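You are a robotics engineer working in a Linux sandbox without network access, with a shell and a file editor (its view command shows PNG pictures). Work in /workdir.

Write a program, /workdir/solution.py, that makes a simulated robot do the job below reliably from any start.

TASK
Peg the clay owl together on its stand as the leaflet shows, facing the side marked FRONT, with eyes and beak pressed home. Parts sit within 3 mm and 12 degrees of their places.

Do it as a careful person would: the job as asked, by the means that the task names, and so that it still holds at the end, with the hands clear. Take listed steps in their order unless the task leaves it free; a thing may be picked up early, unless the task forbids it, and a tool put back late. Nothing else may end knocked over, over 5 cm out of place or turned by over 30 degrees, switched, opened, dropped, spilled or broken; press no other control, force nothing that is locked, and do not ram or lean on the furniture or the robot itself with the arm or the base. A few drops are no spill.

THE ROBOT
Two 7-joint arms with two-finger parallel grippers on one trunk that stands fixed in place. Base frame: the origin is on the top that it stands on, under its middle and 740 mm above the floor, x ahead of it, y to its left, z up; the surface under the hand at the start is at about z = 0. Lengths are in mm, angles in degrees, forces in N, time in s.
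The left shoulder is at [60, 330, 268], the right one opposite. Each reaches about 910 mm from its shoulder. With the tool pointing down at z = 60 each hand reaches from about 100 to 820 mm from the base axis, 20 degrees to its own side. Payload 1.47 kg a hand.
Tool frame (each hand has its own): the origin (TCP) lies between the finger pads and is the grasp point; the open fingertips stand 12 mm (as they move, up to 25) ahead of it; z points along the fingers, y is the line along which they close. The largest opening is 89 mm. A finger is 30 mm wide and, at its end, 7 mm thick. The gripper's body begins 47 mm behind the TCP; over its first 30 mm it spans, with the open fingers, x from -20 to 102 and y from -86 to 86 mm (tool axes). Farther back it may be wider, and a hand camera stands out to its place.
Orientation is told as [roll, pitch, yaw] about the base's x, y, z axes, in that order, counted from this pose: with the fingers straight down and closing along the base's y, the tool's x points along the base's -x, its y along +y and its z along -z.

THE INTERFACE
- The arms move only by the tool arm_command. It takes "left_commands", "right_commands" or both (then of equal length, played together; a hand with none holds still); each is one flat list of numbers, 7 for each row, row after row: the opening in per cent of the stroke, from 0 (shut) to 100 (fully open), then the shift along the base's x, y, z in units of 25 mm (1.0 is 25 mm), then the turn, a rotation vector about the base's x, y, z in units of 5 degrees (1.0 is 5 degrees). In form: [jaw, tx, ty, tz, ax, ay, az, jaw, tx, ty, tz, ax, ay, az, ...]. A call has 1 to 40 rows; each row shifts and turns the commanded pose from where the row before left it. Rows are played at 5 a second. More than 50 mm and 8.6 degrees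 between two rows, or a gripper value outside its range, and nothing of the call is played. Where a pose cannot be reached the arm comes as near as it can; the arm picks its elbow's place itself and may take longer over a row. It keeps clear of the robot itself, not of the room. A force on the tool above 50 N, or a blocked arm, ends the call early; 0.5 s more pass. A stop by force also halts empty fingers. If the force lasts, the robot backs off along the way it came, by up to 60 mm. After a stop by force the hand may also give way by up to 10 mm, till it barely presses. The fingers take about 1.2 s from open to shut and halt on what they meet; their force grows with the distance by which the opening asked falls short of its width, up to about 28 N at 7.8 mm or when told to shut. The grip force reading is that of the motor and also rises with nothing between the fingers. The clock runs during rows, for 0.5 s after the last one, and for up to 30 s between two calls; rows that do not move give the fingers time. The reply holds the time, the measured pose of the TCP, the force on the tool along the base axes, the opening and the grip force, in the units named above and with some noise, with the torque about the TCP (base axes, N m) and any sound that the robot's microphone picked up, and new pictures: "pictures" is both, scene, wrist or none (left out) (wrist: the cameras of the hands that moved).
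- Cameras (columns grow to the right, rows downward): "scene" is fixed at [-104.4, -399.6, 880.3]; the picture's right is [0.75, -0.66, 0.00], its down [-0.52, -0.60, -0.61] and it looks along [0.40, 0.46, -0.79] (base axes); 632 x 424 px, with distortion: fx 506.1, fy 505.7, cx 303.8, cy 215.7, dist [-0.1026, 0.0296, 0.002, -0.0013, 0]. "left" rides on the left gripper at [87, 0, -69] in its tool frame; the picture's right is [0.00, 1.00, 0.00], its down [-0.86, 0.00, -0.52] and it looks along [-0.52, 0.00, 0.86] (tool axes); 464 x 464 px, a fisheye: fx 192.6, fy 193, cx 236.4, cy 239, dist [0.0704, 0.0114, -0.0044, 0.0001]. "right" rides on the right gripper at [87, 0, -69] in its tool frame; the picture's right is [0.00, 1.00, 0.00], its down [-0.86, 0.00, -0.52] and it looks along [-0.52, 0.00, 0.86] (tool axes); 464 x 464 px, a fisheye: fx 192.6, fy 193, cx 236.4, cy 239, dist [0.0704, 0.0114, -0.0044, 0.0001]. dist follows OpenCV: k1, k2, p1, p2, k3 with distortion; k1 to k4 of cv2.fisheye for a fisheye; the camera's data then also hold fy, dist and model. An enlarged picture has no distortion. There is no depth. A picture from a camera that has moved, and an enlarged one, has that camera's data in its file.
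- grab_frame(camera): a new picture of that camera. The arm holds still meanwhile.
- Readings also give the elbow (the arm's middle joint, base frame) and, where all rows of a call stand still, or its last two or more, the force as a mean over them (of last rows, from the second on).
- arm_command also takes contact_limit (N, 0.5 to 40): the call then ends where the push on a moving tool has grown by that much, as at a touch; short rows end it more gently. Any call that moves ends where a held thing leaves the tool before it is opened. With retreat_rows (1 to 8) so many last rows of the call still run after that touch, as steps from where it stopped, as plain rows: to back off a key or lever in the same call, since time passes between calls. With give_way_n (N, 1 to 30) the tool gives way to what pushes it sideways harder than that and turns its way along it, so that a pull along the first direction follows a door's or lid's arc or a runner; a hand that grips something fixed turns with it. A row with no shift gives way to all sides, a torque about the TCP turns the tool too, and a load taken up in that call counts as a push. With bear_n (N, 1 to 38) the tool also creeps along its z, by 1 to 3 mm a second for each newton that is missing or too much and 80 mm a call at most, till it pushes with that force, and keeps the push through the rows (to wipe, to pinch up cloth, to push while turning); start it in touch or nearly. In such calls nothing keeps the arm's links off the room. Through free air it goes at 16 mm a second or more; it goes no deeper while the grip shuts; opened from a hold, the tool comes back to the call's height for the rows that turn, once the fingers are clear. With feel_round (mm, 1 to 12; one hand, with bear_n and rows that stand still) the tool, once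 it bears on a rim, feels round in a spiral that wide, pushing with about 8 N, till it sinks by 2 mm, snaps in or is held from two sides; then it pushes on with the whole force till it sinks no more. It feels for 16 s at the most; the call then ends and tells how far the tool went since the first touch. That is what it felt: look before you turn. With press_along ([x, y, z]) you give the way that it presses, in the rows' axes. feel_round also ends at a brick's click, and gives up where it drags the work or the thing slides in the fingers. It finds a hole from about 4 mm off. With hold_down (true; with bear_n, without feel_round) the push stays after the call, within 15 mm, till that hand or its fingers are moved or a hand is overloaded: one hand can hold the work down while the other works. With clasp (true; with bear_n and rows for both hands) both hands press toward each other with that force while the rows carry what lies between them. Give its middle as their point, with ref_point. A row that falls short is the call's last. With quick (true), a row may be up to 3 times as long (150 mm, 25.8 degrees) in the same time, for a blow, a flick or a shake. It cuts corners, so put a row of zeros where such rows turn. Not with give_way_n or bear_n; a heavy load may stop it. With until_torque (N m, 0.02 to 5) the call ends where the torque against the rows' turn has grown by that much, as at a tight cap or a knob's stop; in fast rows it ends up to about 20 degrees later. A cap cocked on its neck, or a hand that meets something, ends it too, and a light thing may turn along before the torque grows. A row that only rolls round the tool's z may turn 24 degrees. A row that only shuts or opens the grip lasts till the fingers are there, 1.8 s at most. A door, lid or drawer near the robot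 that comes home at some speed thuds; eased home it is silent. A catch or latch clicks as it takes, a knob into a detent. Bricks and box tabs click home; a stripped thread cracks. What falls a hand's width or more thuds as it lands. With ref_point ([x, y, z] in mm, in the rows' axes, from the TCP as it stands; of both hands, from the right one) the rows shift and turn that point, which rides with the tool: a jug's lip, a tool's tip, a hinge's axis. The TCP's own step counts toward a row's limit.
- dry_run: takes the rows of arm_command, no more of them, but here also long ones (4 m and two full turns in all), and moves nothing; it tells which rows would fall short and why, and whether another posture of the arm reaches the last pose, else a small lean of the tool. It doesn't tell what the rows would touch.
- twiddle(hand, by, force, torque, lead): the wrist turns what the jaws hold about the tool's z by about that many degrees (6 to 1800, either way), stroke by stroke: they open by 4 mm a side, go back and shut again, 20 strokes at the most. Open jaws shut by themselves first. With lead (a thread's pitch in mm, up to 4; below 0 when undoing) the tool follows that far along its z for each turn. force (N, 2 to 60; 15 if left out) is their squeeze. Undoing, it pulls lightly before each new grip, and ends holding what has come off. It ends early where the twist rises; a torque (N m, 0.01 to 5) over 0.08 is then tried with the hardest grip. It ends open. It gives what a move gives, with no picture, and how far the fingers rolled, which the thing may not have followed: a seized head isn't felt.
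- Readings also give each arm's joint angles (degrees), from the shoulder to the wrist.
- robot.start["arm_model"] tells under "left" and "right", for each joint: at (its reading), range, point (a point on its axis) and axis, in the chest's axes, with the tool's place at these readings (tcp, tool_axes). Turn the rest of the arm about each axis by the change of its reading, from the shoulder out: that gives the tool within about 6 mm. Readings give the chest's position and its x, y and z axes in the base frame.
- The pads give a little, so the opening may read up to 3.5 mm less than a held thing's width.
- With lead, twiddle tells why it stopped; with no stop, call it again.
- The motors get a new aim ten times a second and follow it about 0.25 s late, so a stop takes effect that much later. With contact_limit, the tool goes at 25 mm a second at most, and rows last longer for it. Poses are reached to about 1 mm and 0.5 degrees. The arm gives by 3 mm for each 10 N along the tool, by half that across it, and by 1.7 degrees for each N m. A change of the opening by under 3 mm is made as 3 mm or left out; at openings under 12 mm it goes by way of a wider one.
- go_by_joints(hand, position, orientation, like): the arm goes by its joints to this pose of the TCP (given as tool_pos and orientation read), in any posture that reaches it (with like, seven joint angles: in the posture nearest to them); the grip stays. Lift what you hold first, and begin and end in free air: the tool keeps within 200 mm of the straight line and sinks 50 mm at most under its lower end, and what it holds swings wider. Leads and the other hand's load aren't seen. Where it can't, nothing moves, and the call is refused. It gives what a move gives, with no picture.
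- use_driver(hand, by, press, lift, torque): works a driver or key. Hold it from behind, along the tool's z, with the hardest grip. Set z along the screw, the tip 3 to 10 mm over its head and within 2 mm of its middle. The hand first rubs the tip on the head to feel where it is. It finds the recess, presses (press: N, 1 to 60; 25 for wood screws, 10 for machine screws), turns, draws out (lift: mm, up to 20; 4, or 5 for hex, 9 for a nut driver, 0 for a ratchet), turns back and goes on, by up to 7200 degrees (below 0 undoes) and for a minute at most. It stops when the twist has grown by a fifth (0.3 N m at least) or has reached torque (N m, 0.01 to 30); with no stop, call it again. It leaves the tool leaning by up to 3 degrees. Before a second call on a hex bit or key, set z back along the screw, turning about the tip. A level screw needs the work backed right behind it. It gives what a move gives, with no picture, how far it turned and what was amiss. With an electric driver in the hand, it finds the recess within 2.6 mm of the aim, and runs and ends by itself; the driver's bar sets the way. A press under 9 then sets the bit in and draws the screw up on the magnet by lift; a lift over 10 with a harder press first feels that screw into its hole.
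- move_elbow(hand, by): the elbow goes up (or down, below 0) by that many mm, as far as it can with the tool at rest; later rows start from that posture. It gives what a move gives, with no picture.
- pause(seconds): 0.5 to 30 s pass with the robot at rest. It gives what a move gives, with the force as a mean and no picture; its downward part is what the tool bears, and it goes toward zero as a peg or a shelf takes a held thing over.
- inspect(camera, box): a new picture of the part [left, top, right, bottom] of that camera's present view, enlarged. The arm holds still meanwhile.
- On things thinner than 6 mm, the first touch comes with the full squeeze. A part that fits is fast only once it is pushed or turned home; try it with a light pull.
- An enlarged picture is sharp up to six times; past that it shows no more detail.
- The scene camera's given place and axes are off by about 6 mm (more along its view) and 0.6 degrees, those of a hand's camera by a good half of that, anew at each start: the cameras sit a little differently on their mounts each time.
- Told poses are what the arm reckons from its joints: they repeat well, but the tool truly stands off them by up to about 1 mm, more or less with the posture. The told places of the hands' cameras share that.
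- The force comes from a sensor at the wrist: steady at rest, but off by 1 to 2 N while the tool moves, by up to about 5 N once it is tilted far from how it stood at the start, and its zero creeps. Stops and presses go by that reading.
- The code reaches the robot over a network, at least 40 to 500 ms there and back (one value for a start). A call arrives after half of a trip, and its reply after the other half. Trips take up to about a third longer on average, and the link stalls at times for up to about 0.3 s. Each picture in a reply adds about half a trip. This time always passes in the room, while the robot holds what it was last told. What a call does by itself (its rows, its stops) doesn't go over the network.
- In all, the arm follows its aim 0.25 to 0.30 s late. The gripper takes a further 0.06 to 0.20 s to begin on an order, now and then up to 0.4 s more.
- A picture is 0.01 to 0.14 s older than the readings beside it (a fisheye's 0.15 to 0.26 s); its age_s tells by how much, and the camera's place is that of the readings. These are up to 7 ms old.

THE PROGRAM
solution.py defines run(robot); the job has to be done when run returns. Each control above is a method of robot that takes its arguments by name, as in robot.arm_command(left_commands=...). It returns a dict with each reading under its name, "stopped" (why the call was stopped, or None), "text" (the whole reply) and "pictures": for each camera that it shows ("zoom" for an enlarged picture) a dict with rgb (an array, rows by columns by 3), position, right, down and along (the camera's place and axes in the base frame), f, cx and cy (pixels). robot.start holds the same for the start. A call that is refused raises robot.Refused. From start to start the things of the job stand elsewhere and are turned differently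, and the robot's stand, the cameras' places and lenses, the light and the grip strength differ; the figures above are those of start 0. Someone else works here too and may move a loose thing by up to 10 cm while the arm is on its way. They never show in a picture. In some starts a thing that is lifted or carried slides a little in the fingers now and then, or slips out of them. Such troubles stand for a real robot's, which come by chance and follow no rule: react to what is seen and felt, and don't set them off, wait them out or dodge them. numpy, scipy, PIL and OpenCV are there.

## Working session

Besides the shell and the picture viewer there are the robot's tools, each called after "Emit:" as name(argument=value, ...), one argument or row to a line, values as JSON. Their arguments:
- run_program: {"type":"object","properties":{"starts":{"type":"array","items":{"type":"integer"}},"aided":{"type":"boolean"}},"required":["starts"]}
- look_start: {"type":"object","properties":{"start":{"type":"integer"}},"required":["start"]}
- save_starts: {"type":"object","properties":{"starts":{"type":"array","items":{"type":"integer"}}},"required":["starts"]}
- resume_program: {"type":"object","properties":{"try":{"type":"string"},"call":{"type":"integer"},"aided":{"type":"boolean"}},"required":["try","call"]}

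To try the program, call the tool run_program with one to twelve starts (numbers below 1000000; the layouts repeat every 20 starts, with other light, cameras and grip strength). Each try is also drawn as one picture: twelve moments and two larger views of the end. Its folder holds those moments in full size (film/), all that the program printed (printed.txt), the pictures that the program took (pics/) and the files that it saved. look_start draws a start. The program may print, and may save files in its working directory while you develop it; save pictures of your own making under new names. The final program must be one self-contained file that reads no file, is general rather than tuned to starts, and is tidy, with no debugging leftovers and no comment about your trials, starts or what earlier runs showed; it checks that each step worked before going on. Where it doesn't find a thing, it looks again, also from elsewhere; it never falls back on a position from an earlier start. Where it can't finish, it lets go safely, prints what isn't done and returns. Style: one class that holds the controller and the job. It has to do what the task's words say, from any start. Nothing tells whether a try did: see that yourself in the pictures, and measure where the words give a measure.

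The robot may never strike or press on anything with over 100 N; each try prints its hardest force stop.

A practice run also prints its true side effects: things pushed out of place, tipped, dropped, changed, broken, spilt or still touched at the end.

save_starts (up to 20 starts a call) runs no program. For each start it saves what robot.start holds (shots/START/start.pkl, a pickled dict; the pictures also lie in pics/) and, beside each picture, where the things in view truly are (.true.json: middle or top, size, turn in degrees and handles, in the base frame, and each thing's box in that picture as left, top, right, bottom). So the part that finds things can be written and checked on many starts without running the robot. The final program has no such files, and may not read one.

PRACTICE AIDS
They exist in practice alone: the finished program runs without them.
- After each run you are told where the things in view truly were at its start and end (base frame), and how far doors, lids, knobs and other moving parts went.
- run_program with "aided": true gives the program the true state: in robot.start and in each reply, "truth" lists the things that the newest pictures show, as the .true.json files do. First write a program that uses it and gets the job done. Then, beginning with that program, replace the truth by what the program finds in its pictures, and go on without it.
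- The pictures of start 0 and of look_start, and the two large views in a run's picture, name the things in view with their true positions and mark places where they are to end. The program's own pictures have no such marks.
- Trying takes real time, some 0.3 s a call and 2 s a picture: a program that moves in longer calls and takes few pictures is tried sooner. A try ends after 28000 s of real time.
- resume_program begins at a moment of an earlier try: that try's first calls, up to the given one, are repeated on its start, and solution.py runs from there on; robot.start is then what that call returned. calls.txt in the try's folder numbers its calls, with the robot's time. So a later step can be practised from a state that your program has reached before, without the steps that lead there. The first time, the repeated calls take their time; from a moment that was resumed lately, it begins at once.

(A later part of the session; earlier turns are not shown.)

View /workdir/v/scenes0.png

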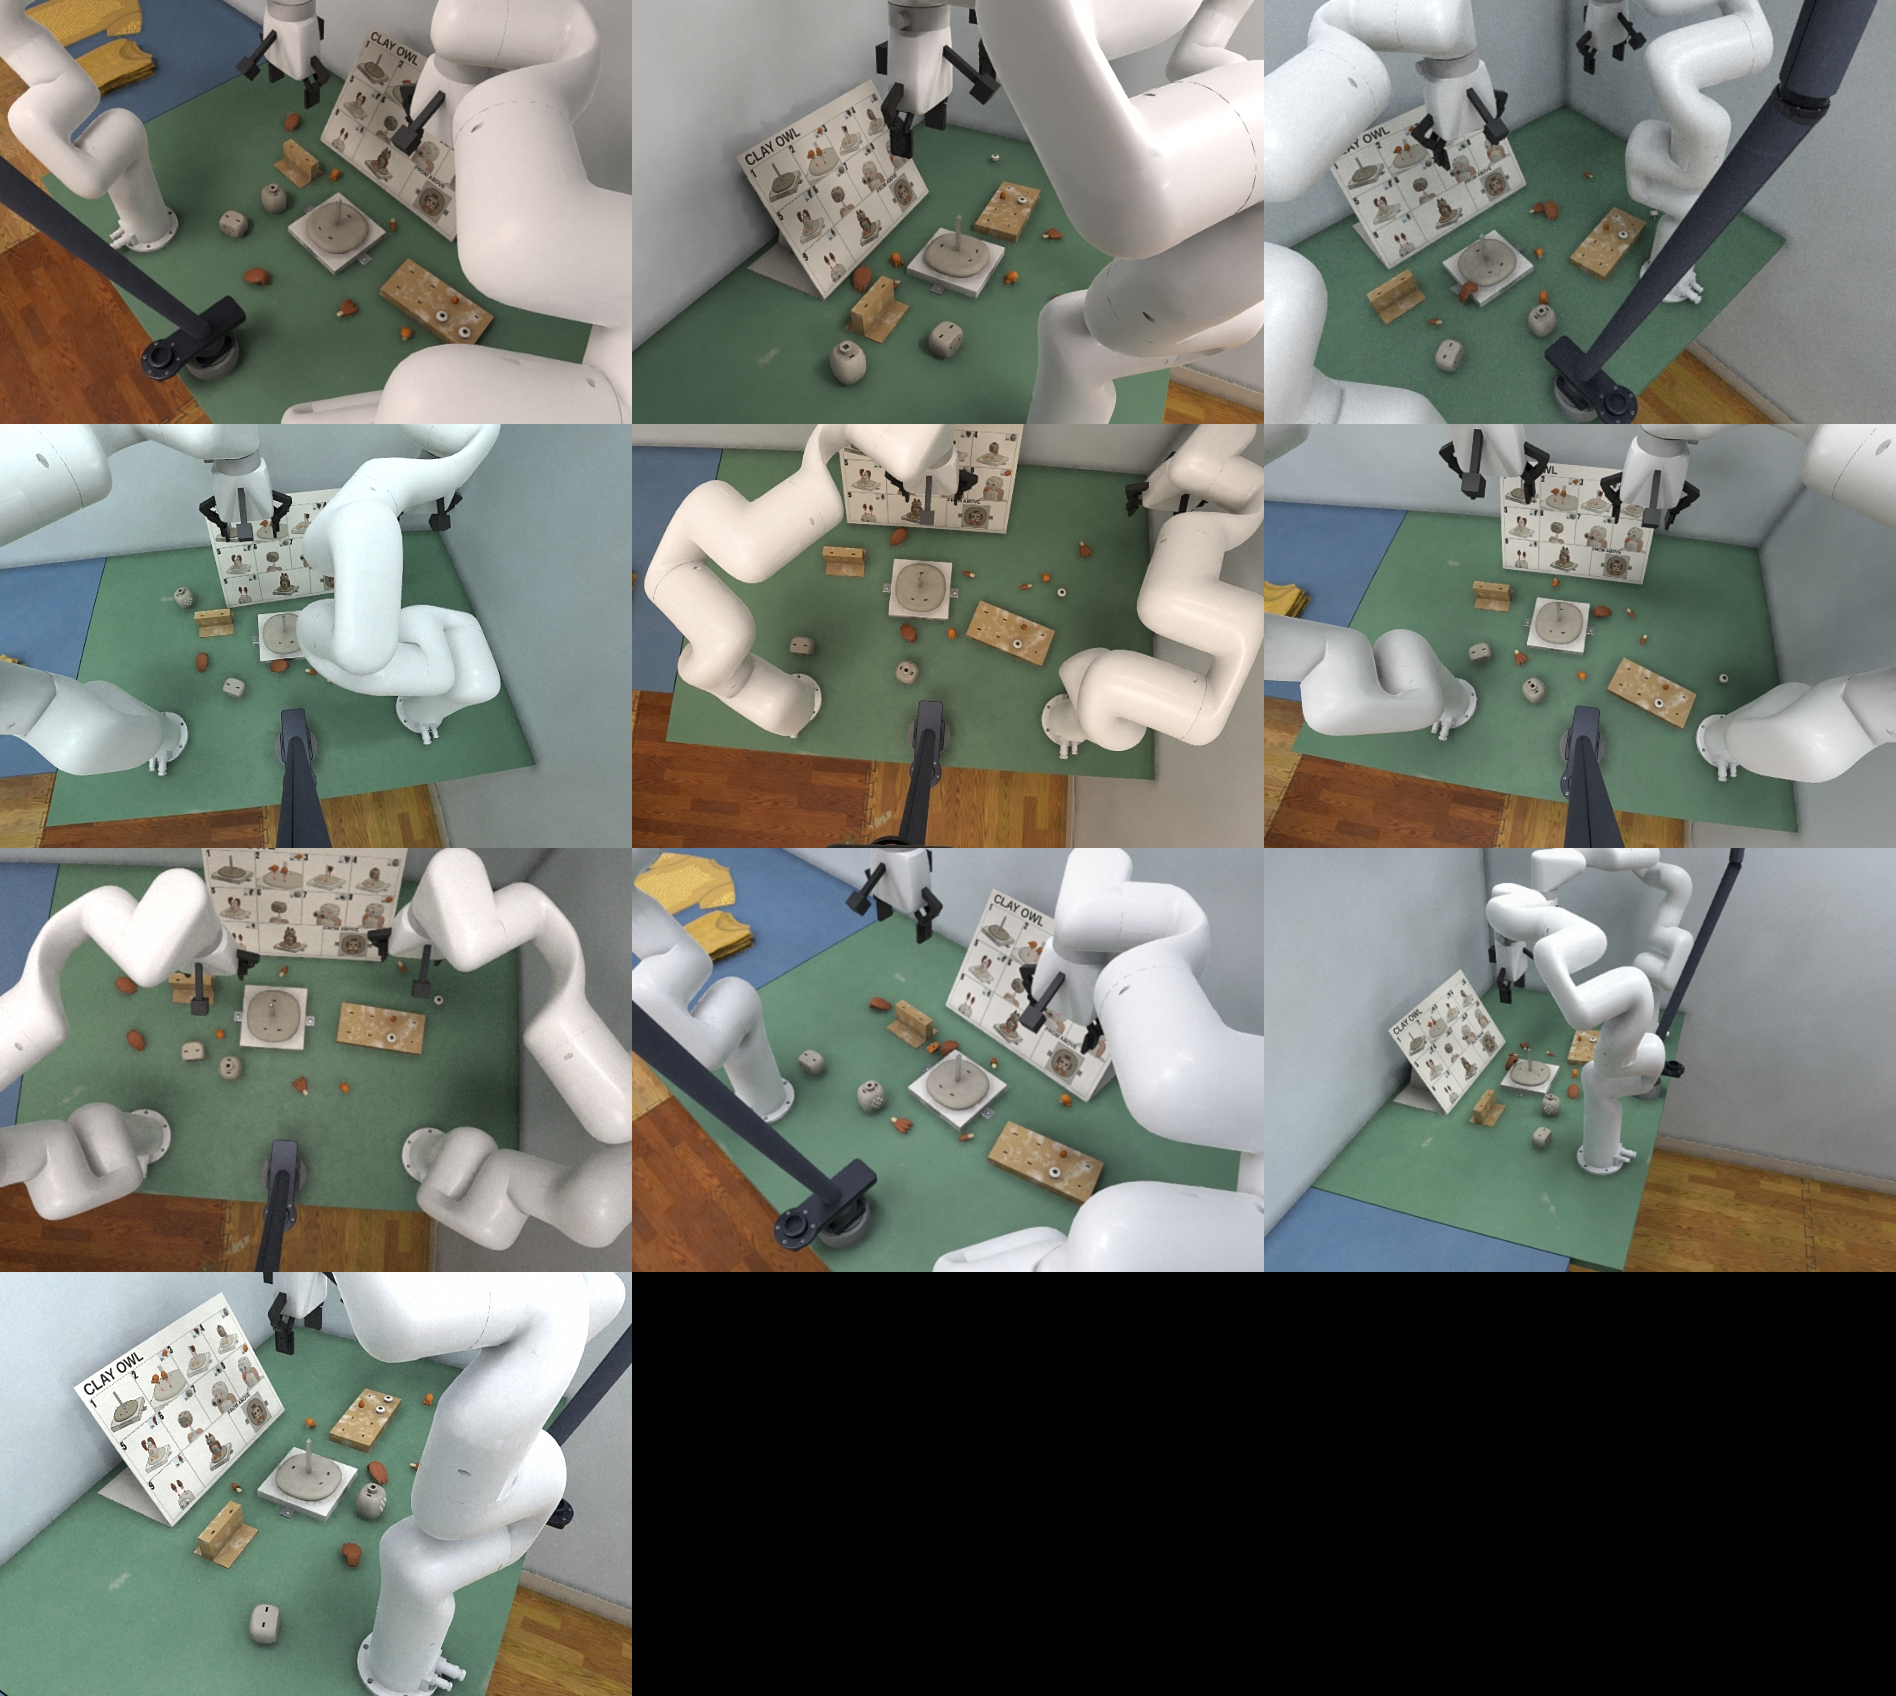

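View /workdir/v/scenes1.png

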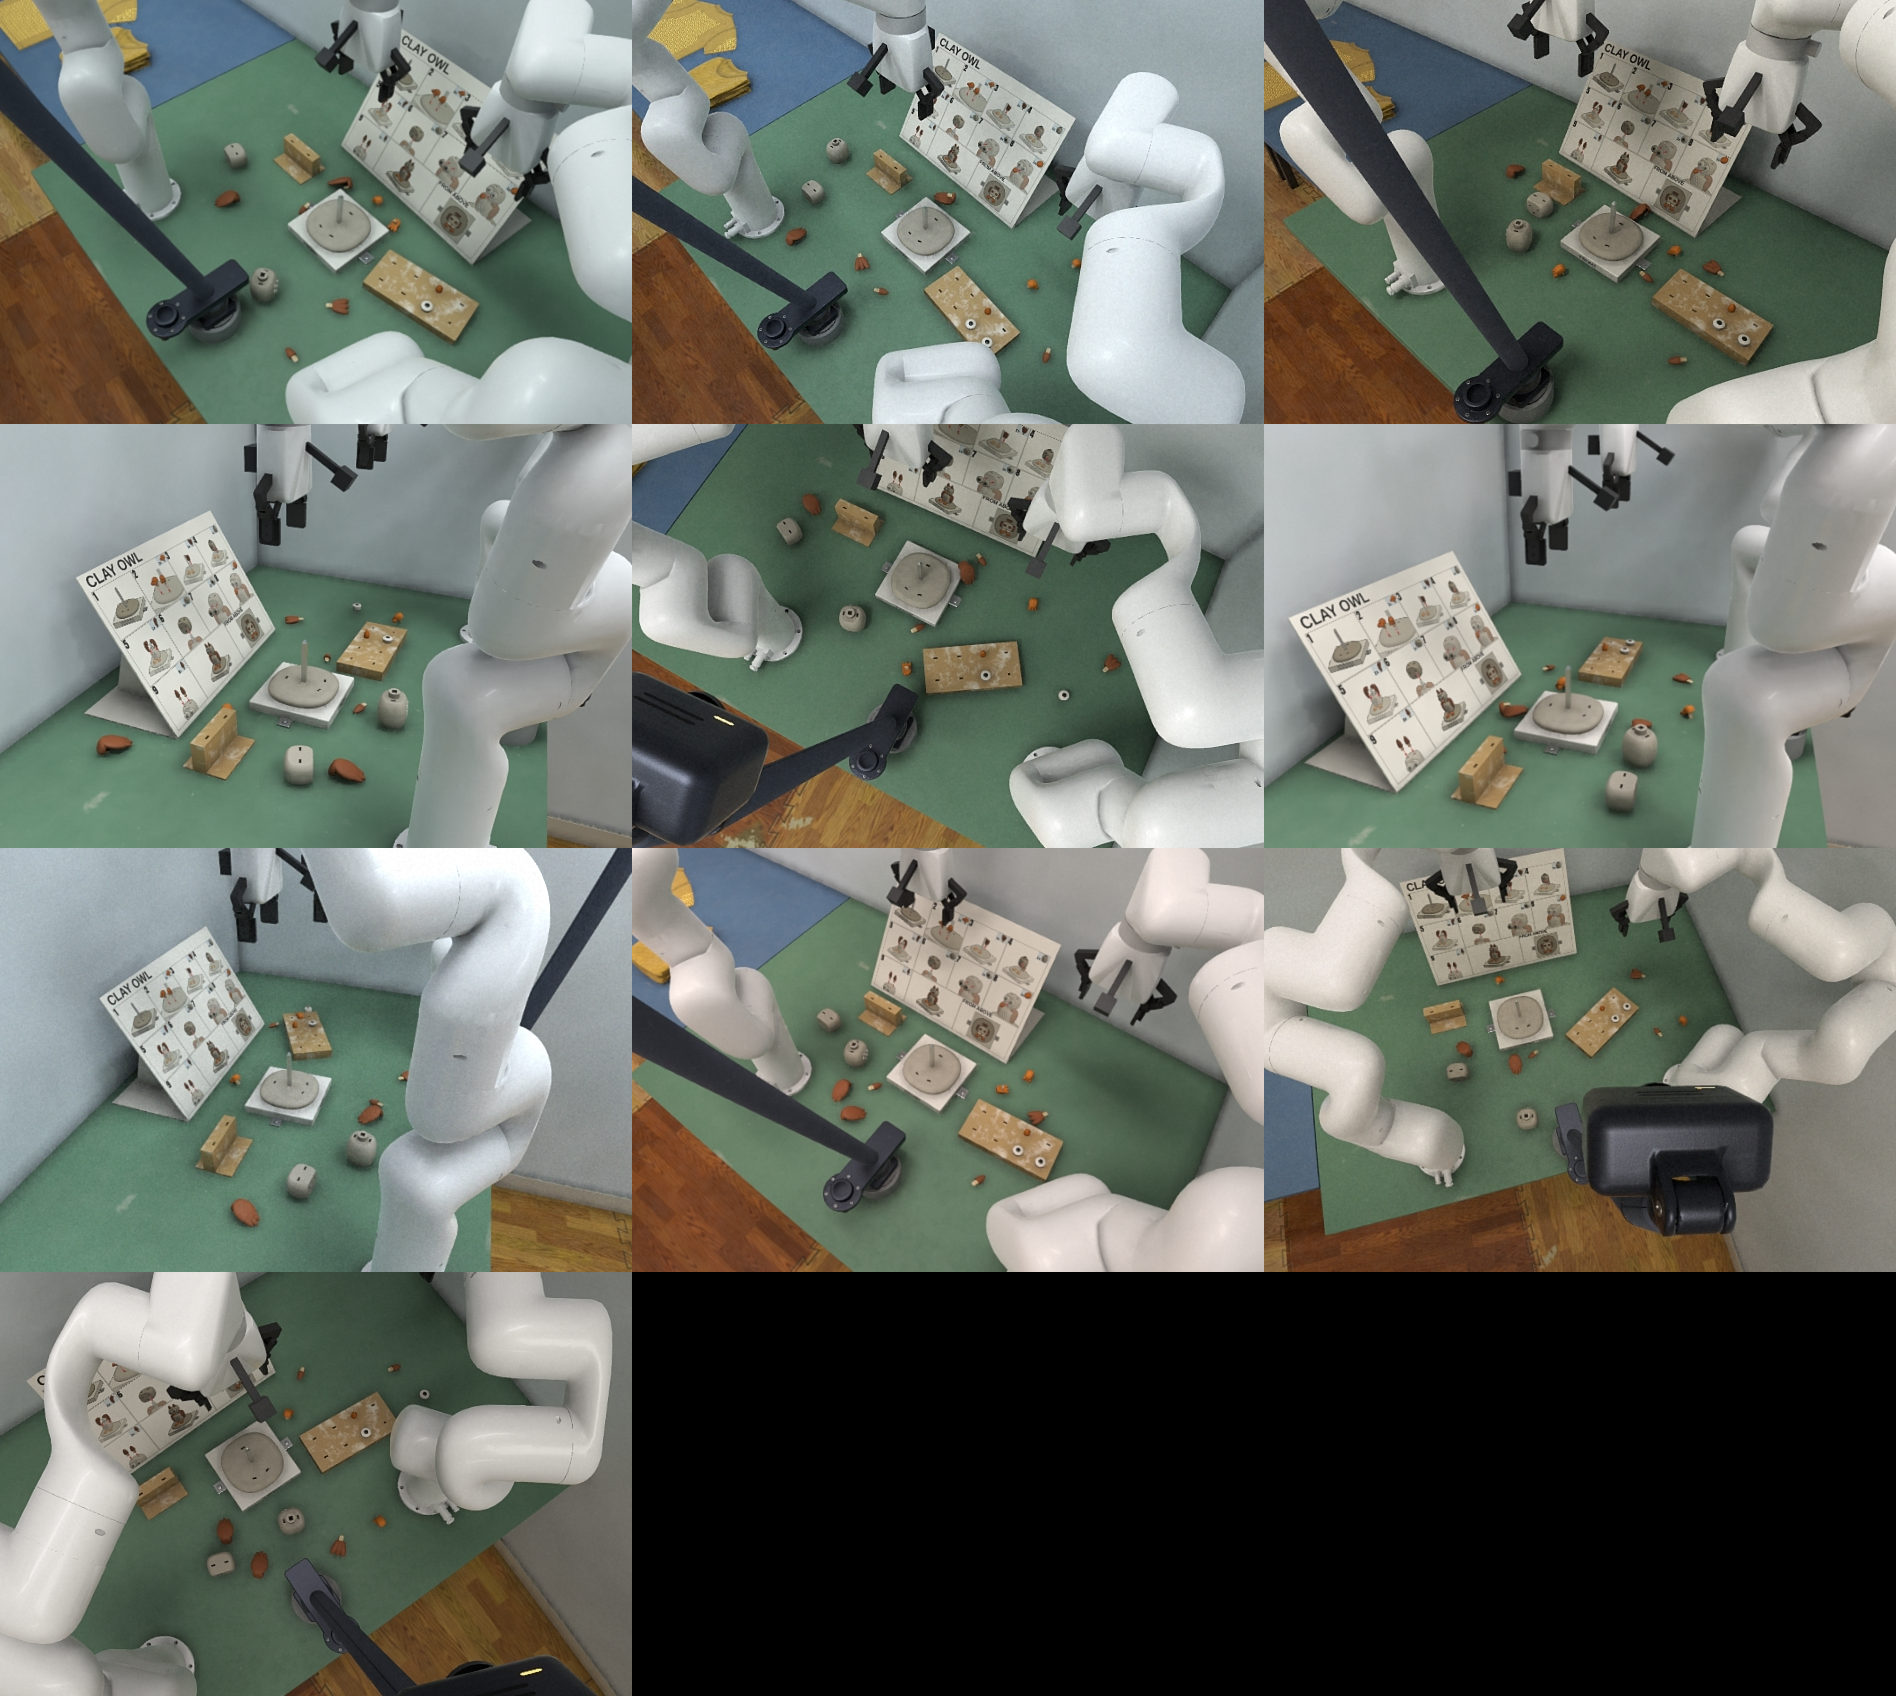

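```bash
cd /workdir; cat > solution.py <<'EOF'
import numpy as np, pickle
from PIL import Image
from scipy.spatial.transform import Rotation as Rot
R0=np.diag([-1.,1,-1])
def run(robot):
    r=robot.start
    print(r.get('truth'))
    # right hand away, left hand looks at leaflet
    r=robot.go_by_joints(hand='right',position=[300,-350,380],orientation=[0,0,0])
    print(r['text'])
    r=robot.go_by_joints(hand='left',position=[330,82,330],orientation=[0,-20,0])
    print(r['text'])
    r=robot.grab_frame(camera='left')
    Image.fromarray(r['pictures']['left']['rgb']).save('a_left.png')
    r=robot.grab_frame(camera='scene')
    Image.fromarray(r['pictures']['scene']['rgb']).save('a_scene.png')
    r=robot.inspect(camera='left',box=[120,130,350,360])
    print(r['text'], {k:(v.shape if k=='rgb' else v) for k,v in r['pictures']['zoom'].items()})
    Image.fromarray(r['pictures']['zoom']['rgb']).save('a_zoom.png')
    r=robot.inspect(camera='left',box=[200,200,280,280])
    print(r['text'], {k:(v.shape if k=='rgb' else v) for k,v in r['pictures']['zoom'].items()})
    Image.fromarray(r['pictures']['zoom']['rgb']).save('a_zoom2.png')
    r=robot.inspect(camera='scene',box=[280,170,400,280])
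    print(r['text'], {k:(v.shape if k=='rgb' else v) for k,v in r['pictures']['zoom'].items()})
    Image.fromarray(r['pictures']['zoom']['rgb']).save('a_zoom3.png')
EOF
```

```text
(no output)
```

Emit:
run_program(
  starts=[0],
  aided=true,
)

```text
start 0: the program ran to its end; ended at 4 s after 7 calls; force stops 0; side effects: none; picture: runs/002_start0/film.png
truly, at the start (base frame, mm): owl body middle [307.0, 199.0, 33.0], turned 78.0 degrees; owl head middle [203.0, 206.0, 20.0], turned -68.0 degrees; ear tuft middle [467.0, -16.0, 6.0], turned -44.0 degrees; owl foot middle [471.0, 174.0, 8.0], turned -81.0 degrees; owl wing middle [513.0, 382.0, 6.0], turned -160.0 degrees; ear tuft middle [180.0, -306.0, 6.0], turned 5.0 degrees; owl foot middle [297.0, -208.0, 8.0], turned 119.0 degrees; owl wing middle [160.0, 75.0, 6.0], turned 119.0 degrees; owl tail middle [249.0, -97.0, 6.0], turned 86.0 degrees; owl eye middle [365.0, -234.0, 21.0], turned -83.0 degrees; owl eye middle [371.0, -283.0, 21.0], turned -83.0 degrees; owl beak middle [411.0, -228.0, 26.0], turned -83.0 degrees; tall peg block middle [423.0, 250.0, 27.0], turned -90.0 degrees; owl leaflet middle [625.0, 82.0, 133.0], turned -90.0 degrees; low peg block middle [384.0, -206.0, 11.0], turned -83.0 degrees
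truly, at the end (base frame, mm): owl body middle [307.0, 199.0, 33.0], turned 78.0 degrees; owl head middle [203.0, 206.0, 20.0], turned -68.0 degrees; ear tuft middle [467.0, -16.0, 6.0], turned -44.0 degrees; owl foot middle [471.0, 174.0, 8.0], turned -81.0 degrees; owl wing middle [513.0, 382.0, 6.0], turned -160.0 degrees; ear tuft middle [180.0, -306.0, 6.0], turned 5.0 degrees; owl foot middle [297.0, -208.0, 8.0], turned 119.0 degrees; owl wing middle [160.0, 75.0, 6.0], turned 119.0 degrees; owl tail middle [249.0, -97.0, 6.0], turned 86.0 degrees; owl eye middle [365.0, -234.0, 21.0], turned -83.0 degrees; owl eye middle [371.0, -283.0, 21.0], turned -83.0 degrees; owl beak middle [411.0, -228.0, 26.0], turned -83.0 degrees; tall peg block middle [423.0, 250.0, 27.0], turned -90.0 degrees; owl leaflet middle [625.0, 82.0, 133.0], turned -90.0 degrees; low peg block middle [384.0, -206.0, 11.0], turned -83.0 degrees
ist_torque: [0.0, 0.02, 0.0]
left_width: 88.8
left_grasp_force: 0.1
left_joint angles: [62.1, -32.8, -25.1, 127.5, -13.4, 82.9, -137.8]
left_elbow: [24.0, 445.0, 539.9]
right_tool_pos: [353.5, -214.7, 392.3]
right_orientation: [-0.9, -0.7, -0.1]
right_force: [0.1, 0.0, 0.0]
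right_wrist_torque: [0.01, 0.03, 0.0]
right_width: 88.8
right_grasp_force: 0.0
right_joint angles: [54.8, -33.3, -21.5, 117.4, -12.8, 93.9, -144.2]
right_elbow: [7.0, -439.1, 540.2]
the right forearm leant on something, up to 154 N
chest position: [0.1, -0.0, 268.1]
chest axes: [[1.0, 0.0, 0.0], [0.0, 1.0, -0.0003], [0.0, 0.0003, 1.0]]
hardest press of base, trunk or arm so far: 119 N
stops so far: 1
stopped (right hand): the arm was blocked (forearm on something outside); the commanded pose is now the measured one
clock: 2.7
left_tool_pos: [330.1, 81.6, 330.2]
left_orientation: [0.2, -20.2, -0.3]
left_force: [0.0, 0.0, -0.3]
left_wrist_torque: [0.01, 0.0, 0.0]
left_width: 88.8
left_grasp_force: 0.0
left_joint angles: [61.3, -33.2, -7.3, 134.5, -22.1, 68.0, -119.0]
left_elbow: [10.0, 436.1, 542.1]
right_tool_pos: [353.6, -214.5, 392.4]
right_orientation: [-0.9, -0.7, -0.1]
right_force: [0.0, 0.1, 0.0]
right_wrist_torque: [0.0, 0.01, 0.0]
right_width: 88.8
right_grasp_force: 0.1
right_joint angles: [54.9, -33.3, -21.5, 117.3, -12.8, 93.9, -144.2]
right_elbow: [7.0, -439.1, 540.2]
the right forearm leant on something, up to 18 N
chest position: [0.1, -0.0, 268.1]
chest axes: [[1.0, 0.0, 0.0], [0.0, 1.0, -0.0001], [0.0, 0.0001, 1.0]]
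hardest press of base, trunk or arm so far: 119 N
stops so far: 1
1.62 times; it has an f, cx and cy of its own {'position': array([225.6,  82.1, 364.9]), 'right': array([ 3.3e-03,  1.0e+00, -2.0e-04]), 'down': array([ 0.6253, -0.002 ,  0.7803]), 'along': array([ 0.7803, -0.0027, -0.6253]), 'f': 311.8, 'cx': 235.4, 'cy': 217.0, 'age_s': 0.185, 'rgb': (464, 464, 3)}
5.67 times; it has an f, cx and cy of its own {'position': array([225.6,  82.1, 365. ]), 'right': array([ 3.3e-03,  1.0e+00, -2.0e-04]), 'down': array([ 0.6253, -0.0019,  0.7803]), 'along': array([ 0.7803, -0.0027, -0.6253]), 'f': 1091.3, 'cx': 210.3, 'cy': 225.8, 'age_s': 0.171, 'rgb': (464, 464, 3)}
3.81 times; it has an f, cx and cy of its own {'position': array([-104.4, -399.6,  880.3]), 'right': array([ 0.7526, -0.6584,  0.    ]), 'down': array([-0.5209, -0.5954, -0.6117]), 'along': array([ 0.4027,  0.4604, -0.7911]), 'f': 1927.0, 'cx': 177.1, 'cy': 175.1, 'age_s': 0.036, 'rgb': (421, 632, 3)}
```

View /workdir/runs/002_start0/film.png

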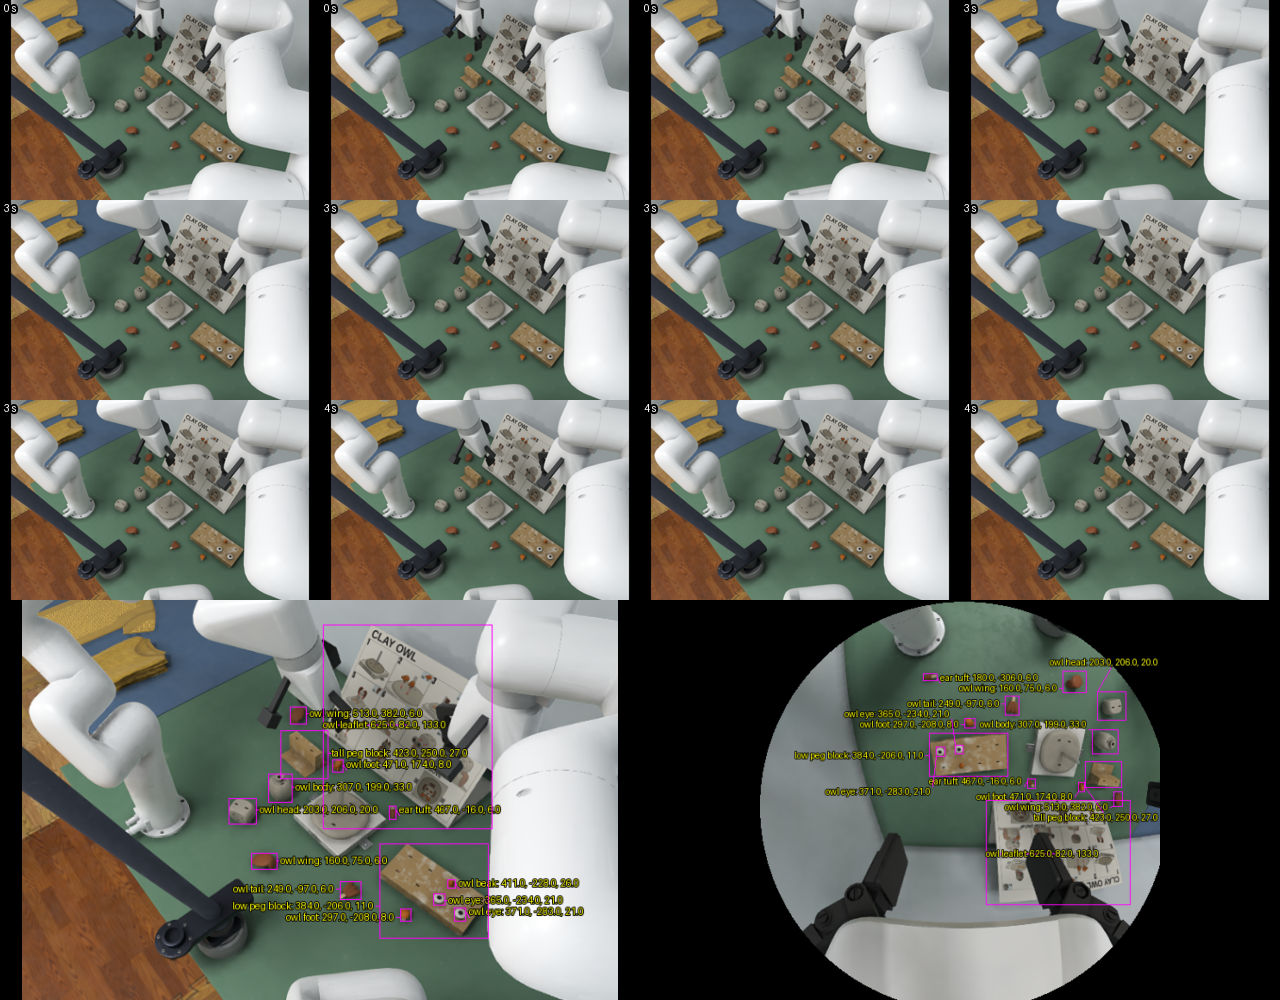

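```bash
cd /workdir; ls -R runs/002_start0; head -c 2500 runs/002_start0/printed.txt; cat runs/002_start0/calls.txt
```

```text
runs/002_start0:
a_left.png
a_scene.png
a_zoom.png
a_zoom2.png
a_zoom3.png
calls.txt
film
film.png
pics
printed.txt
solution.py

runs/002_start0/film:
00_0s.png
01_0s.png
02_0s.png
03_3s.png
04_3s.png
05_3s.png
06_3s.png
07_3s.png
08_3s.png
09_4s.png
10_4s.png
11_4s.png

runs/002_start0/pics:
000_left.json
000_left.png
000_right.json
000_right.png
000_scene.json
000_scene.png
003_left.json
003_left.png
004_scene.json
004_scene.png
005_zoom.json
005_zoom.png
006_zoom.json
006_zoom.png
007_zoom.json
007_zoom.png
[{'name': 'owl body', 'centre': [307.0, 199.0, 33.0], 'size': [54.0, 50.0, 66.0], 'yaw': 78.0, 'tilt': 0, 'foot_top_z': [0.0, 66.0]}, {'name': 'owl head', 'centre': [203.0, 206.0, 20.0], 'size': [56.0, 40.0, 43.0], 'yaw': -68.0, 'tilt': 90, 'foot_top_z': [0.0, 40.0]}, {'name': 'ear tuft', 'centre': [467.0, -16.0, 6.0], 'size': [16.0, 12.0, 33.0], 'yaw': -44.0, 'tilt': 95, 'foot_top_z': [-4.0, 16.0]}, {'name': 'owl foot', 'centre': [471.0, 174.0, 8.0], 'size': [20.0, 29.0, 25.0], 'yaw': -81.0, 'tilt': 39, 'foot_top_z': [-10.0, 27.0]}, {'name': 'owl wing', 'centre': [513.0, 382.0, 6.0], 'size': [28.0, 35.0, 56.0], 'yaw': -160.0, 'tilt': 65, 'foot_top_z': [-18.0, 30.0]}, {'name': 'ear tuft', 'centre': [180.0, -306.0, 6.0], 'size': [16.0, 12.0, 33.0], 'yaw': 5.0, 'tilt': 95, 'foot_top_z': [-2.0, 14.0]}, {'name': 'owl foot', 'centre': [297.0, -208.0, 8.0], 'size': [20.0, 29.0, 25.0], 'yaw': 119.0, 'tilt': 39, 'foot_top_z': [-10.0, 27.0]}, {'name': 'owl wing', 'centre': [160.0, 75.0, 6.0], 'size': [28.0, 35.0, 56.0], 'yaw': 119.0, 'tilt': 65, 'foot_top_z': [-18.0, 30.0]}, {'name': 'owl tail', 'centre': [249.0, -97.0, 6.0], 'size': [33.0, 12.0,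 44.0], 'yaw': 86.0, 'tilt': 92, 'foot_top_z': [-1.0, 13.0]}, {'name': 'owl eye', 'centre': [365.0, -234.0, 21.0], 'size': [21.0, 21.0, 22.0], 'yaw': -83.0, 'tilt': 0, 'foot_top_z': [10.0, 33.0]}, {'name': 'owl eye', 'centre': [371.0, -283.0, 21.0], 'size': [21.0, 21.0, 22.0], 'yaw': -83.0, 'tilt': 0, 'foot_top_z': [10.0, 33.0]}, {'name': 'owl beak', 'centre': [411.0, -228.0, 26.0], 'size': [14.0, 14.0, 31.0], 'yaw': -83.0, 'tilt': 0, 'foot_top_z': [10.0, 41.0]}, {'name': 'tall peg block', 'centre': [423.0, 250.0, 27.0], 'size': [100.0, 75.0, 54.0], 'yaw': -90.0, 'tilt': 0, 'foot_top_z': [0.0, 54.0]}, {'name': 'owl leaflet', 'centre': [625.0, 82.0, 133.0], 'size': [420.0, 193.0, 265.0], 'yaw': -90.0, 'tilt': 0, 'foot_top_z': [0.0, 265.0]}, {'name': 'low peg block', 'centre': [384.0, -206.0, 11.0], 'size': [200.0, 95.0, 22.0], 'yaw': -83.0, 'tilt': 0, 'foot_top_z': [0.0, 22.0]}]
clock: 1.5
left_tool_pos: [351.0, 172.9, 325.9]
left_orientation: [0.0, 0.0, 0.0]
left_force: [0.1, 0.1, 0.1]
left_wrist_torque: [0.0, 0.02, 0.0]
left_width: 88.8
left_grasp_force: 0.1
left_joint angles: [62.1, -32.8, -25.1, 127.5, -13.4, 82.9, -137.8]
left_elbow: [24.0, 445.0, 539.9]
right_tool_pos: [353.5, -214.7, 392.3]
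right_orientation: [-0.9, -0.7, -0.1]
right_force: [0.1, 0.0, 0.0]
right_wrist_torque: [0.01, 0.03, 0.0]
right_width: 88.8
right_1 1.5 s go_by_joints
2 2.7 s go_by_joints
3 2.8 s grab_frame
4 3.1 s grab_frame
5 3.5 s inspect
6 3.8 s inspect
7 4.1 s inspect
```

```bash
cd /workdir; cat > mont.py <<'EOF'
import sys
from PIL import Image
def mont(files,out,cols=3,scale=1):
    ims=[Image.open(f).convert('RGB') if isinstance(f,str) else Image.fromarray(f) for f in files]
    w=max(i.width for i in ims);h=max(i.height for i in ims)
    rows=(len(ims)+cols-1)//cols
    W=Image.new('RGB',(w*cols,h*rows))
    for k,i in enumerate(ims): W.paste(i,((k%cols)*w,(k//cols)*h))
    if scale!=1: W=W.resize((int(W.width*scale),int(W.height*scale)),Image.LANCZOS)
    W.save(out)
if __name__=='__main__':
    mont(sys.argv[4:],sys.argv[1],int(sys.argv[2]),float(sys.argv[3]))
EOF
python3 mont.py v/m.png 2 1 runs/002_start0/a_{left,zoom,zoom2,zoom3}.png
```

```text
(no output)
```

View /workdir/v/m.png

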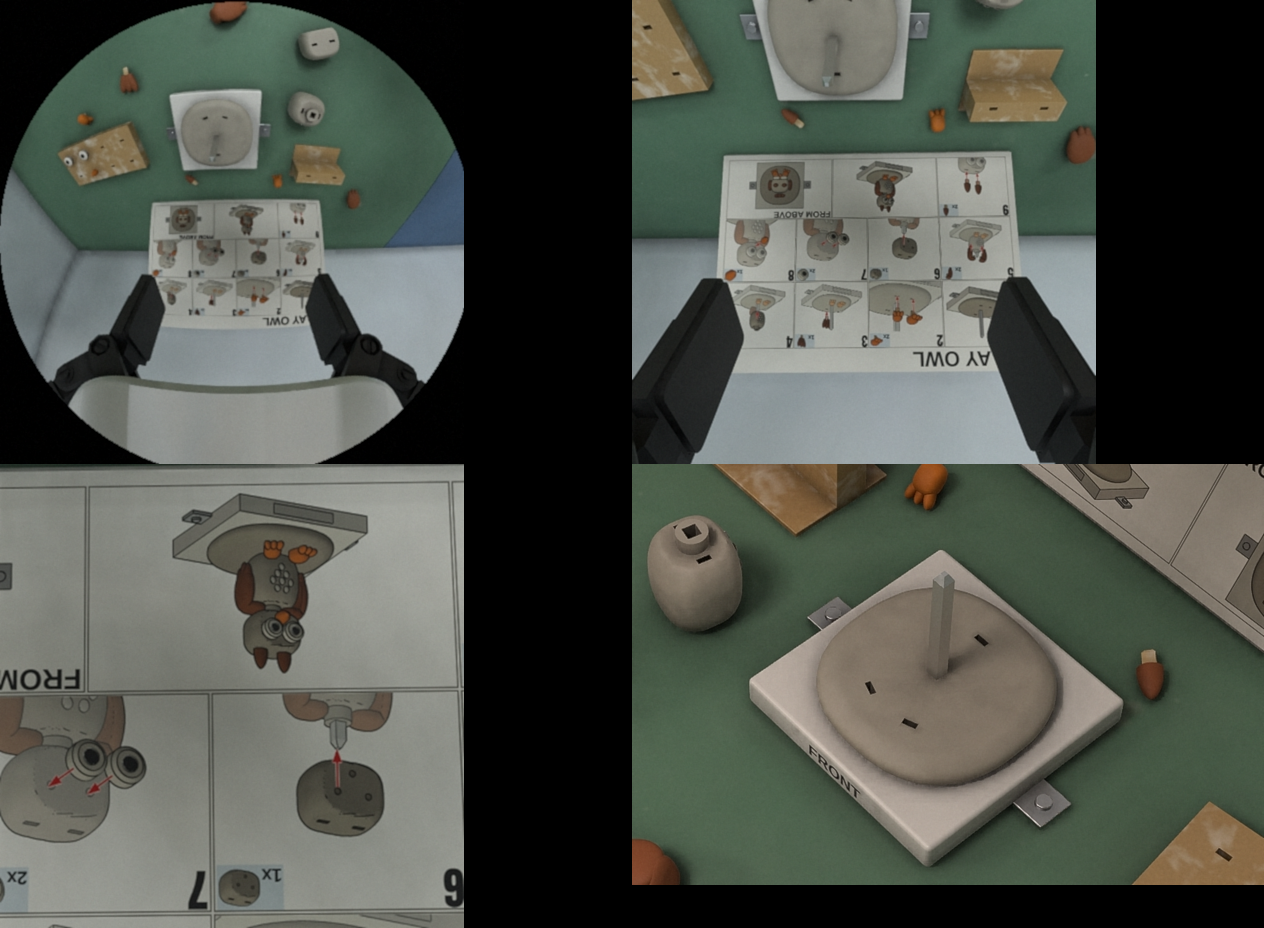

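```bash
cd /workdir; cat > dev.py <<'EOF'
import numpy as np, pickle, time, os
from PIL import Image
from scipy.spatial.transform import Rotation as Rot
R0=np.diag([-1.,1,-1])
def R_of(o): return Rot.from_euler('xyz',o,degrees=True).as_matrix()@R0
def o_of(R): return Rot.from_matrix(R@R0.T).as_euler('xyz',degrees=True)
def project(cam,P):
    P=np.atleast_2d(P)-cam['position']
    x,y,z=P@np.array(cam['right']),P@np.array(cam['down']),P@np.array(cam['along'])
    m=cam.get('model')
    if m=='fisheye':
        r=np.hypot(x,y)+1e-9; th=np.arctan2(r,z); k=cam['dist']
        d=th*(1+k[0]*th**2+k[1]*th**4+k[2]*th**6+k[3]*th**8)
        a,b=x/r*d,y/r*d
    elif m=='radial':
        a,b=x/z,y/z; k=cam['dist']; r2=a*a+b*b; s=1+k[0]*r2+k[1]*r2*r2+k[4]*r2**3
        a,b=a*s+2*k[2]*a*b+k[3]*(r2+2*a*a), b*s+k[2]*(r2+2*b*b)+2*k[3]*a*b
    else: a,b=x/z,y/z
    return np.stack([cam['cx']+cam['f']*a,cam['cy']+cam.get('fy',cam['f'])*b],-1)
class Dev:
    def __init__(s,robot):
        s.robot=robot; s.r=robot.start; s.jaw={'left':100,'right':100}; s.log=[]
        s.mount={}
        for h in('left','right'):
            c=robot.start.get('pictures',{}).get(h)
            if c is None:
                s.r=robot.grab_frame(camera=h); c=s.r['pictures'][h]
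            p,R=s.pose(h)
            s.mount[h]=(R.T@(c['position']-p),R.T@np.array([c['right'],c['down'],c['along']]).T,{k:c[k] for k in('f','fy','cx','cy','dist','model')})
    def pose(s,h): return np.array(s.r[h+'_tool_pos']),R_of(s.r[h+'_orientation'])
    def cam(s,h):
        p,R=s.pose(h); t,M,k=s.mount[h]; A=R@M
        return dict(k,position=p+R@t,right=A[:,0],down=A[:,1],along=A[:,2])
    def rows(s,h,p,R,jaw=None,step=40,ang=8):
        p0,Ra=s.pose(h); d=np.array(p)-p0; w=Rot.from_matrix(R@Ra.T).as_rotvec(degrees=True)
        n=int(max(1,np.ceil(np.linalg.norm(d)/step),np.ceil(np.linalg.norm(w)/ang)))
        if jaw is not None: s.jaw[h]=jaw
        return [float(v) for v in [s.jaw[h],*(d/n/25),*(w/n/5)]]*n
    def move(s,h,p,R,jaw=None,step=40,ang=8,**kw):
        s.r=s.robot.arm_command(**{h+'_commands':s.rows(h,p,R,jaw,step,ang)},**kw)
        if s.r['stopped']: print('STOP',s.r['stopped'])
        s.log.append({k:v for k,v in s.r.items() if k!='pictures'})
        return s.r
    def zoom(s,h,P,size,name):
        c=s.cam(h); u=project(c,P)[0]; d=np.linalg.norm(np.array(P)-c['position'])
        w=max(size/d*c['f']/2,38)
        box=[int(round(np.clip(v,0,464))) for v in(u[0]-w,u[1]-w,u[0]+w,u[1]+w)]
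        r=s.robot.inspect(camera=h,box=box)
        z=r['pictures']['zoom']; z['hand']=h; z['tool']=s.pose(h); z['box']=box; z['truth']=r.get('truth')
        Image.fromarray(z['rgb']).save(name+'.png'); pickle.dump(z,open(name+'.pkl','wb'))
        return z
    def frame(s,h,name):
        r=s.robot.grab_frame(camera=h); z=r['pictures'][h]
        if h!='scene': z['hand']=h; z['tool']=s.pose(h)
        z['truth']=r.get('truth')
        Image.fromarray(z['rgb']).save(name+'.png'); pickle.dump(z,open(name+'.pkl','wb'))
        return z
EOF
cat > exp.py <<'EOF'
def run(robot):
    print(os.getcwd(), os.listdir('.'), os.path.exists('/workdir/dev.py'), os.cpu_count())
    d=Dev(robot); t=time.time()
    d.move('left',[400,82,300],R_of([0,-20,0]))
    robot.pause(seconds=.5)
    print(time.time()-t)
    d.frame('left','full')
    # leaflet plane
    for i,(x,z) in enumerate([(645,190),(600,120),(555,45)]):
        for j in range(4):
            d.zoom('left',[x,82+153-102*j,z],125,f'leaf{i}{j}')
    print(time.time()-t)
    print(d.r['text'])
EOF
cat dev.py exp.py > solution.py
```

```text
(no output)
```

Emit:
run_program(
  starts=[0],
)

```text
start 0: the program ran to its end; ended at 6 s after 15 calls; force stops 0; side effects: none; picture: runs/003_start0/film.png
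truly, at the start (base frame, mm): owl body middle [307.0, 199.0, 33.0], turned 78.0 degrees; owl head middle [203.0, 206.0, 20.0], turned -68.0 degrees; ear tuft middle [467.0, -16.0, 6.0], turned -44.0 degrees; owl foot middle [471.0, 174.0, 8.0], turned -81.0 degrees; owl wing middle [513.0, 382.0, 6.0], turned -160.0 degrees; ear tuft middle [180.0, -306.0, 6.0], turned 5.0 degrees; owl foot middle [297.0, -208.0, 8.0], turned 119.0 degrees; owl wing middle [160.0, 75.0, 6.0], turned 119.0 degrees; owl tail middle [249.0, -97.0, 6.0], turned 86.0 degrees; owl eye middle [365.0, -234.0, 21.0], turned -83.0 degrees; owl eye middle [371.0, -283.0, 21.0], turned -83.0 degrees; owl beak middle [411.0, -228.0, 26.0], turned -83.0 degrees; tall peg block middle [423.0, 250.0, 27.0], turned -90.0 degrees; owl leaflet middle [625.0, 82.0, 133.0], turned -90.0 degrees; low peg block middle [384.0, -206.0, 11.0], turned -83.0 degrees
truly, at the end (base frame, mm): owl body middle [307.0, 199.0, 33.0], turned 78.0 degrees; owl head middle [203.0, 206.0, 20.0], turned -68.0 degrees; ear tuft middle [467.0, -16.0, 6.0], turned -44.0 degrees; owl foot middle [471.0, 174.0, 8.0], turned -81.0 degrees; owl wing middle [513.0, 382.0, 6.0], turned -160.0 degrees; ear tuft middle [180.0, -306.0, 6.0], turned 5.0 degrees; owl foot middle [297.0, -208.0, 8.0], turned 119.0 degrees; owl wing middle [160.0, 75.0, 6.0], turned 119.0 degrees; owl tail middle [249.0, -97.0, 6.0], turned 86.0 degrees; owl eye middle [365.0, -234.0, 21.0], turned -83.0 degrees; owl eye middle [371.0, -283.0, 21.0], turned -83.0 degrees; owl beak middle [411.0, -228.0, 26.0], turned -83.0 degrees; owl leaflet middle [625.0, 82.0, 133.0], turned -90.0 degrees; tall peg block middle [423.0, 250.0, 27.0], turned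 -90.0 degrees; low peg block middle [384.0, -206.0, 11.0], turned -83.0 degrees
/workdir/runs/003_start0 ['.link', 'solution.py', 'printed.txt', 'pics'] True 2
1.02195143699646
8.381126403808594
clock: 1.2
left_tool_pos: [399.5, 82.1, 300.1]
left_orientation: [0.3, -19.8, -0.1]
left_force: [-0.4, -0.2, 0.1]
left_wrist_torque: [0.02, -0.04, 0.0]
left_width: 88.8
left_grasp_force: 0.1
left_joint angles: [61.9, -23.8, -16.7, 131.9, -24.4, 59.2, -123.9]
left_elbow: [39.0, 400.9, 556.0]
right_tool_pos: [368.3, -133.9, 378.6]
right_orientation: [0.0, 0.0, 0.0]
right_force: [-0.1, 0.0, 0.0]
right_wrist_torque: [-0.01, -0.01, 0.0]
right_width: 88.8
right_grasp_force: 0.1
right_joint angles: [58.2, -22.6, -19.7, 112.9, -7.5, 88.6, -140.0]
right_elbow: [40.2, -395.9, 558.0]
left joints allow a turn about the tool's z of: [80.0, -360.0]
chest position: [0.1, -0.0, 268.1]
chest axes: [[1.0, 0.0, 0.0], [0.0, 1.0, 0.0], [0.0, 0.0, 1.0]]
```

```bash
cd /workdir; python3 -c "
from mont import *
import numpy as np
mont([np.array(Image.open(f'runs/003_start0/leaf{i}{j}.png').rotate(180)) for i in range(3) for j in range(4)],'v/m.png',4)"
```

```text
(no output)
```

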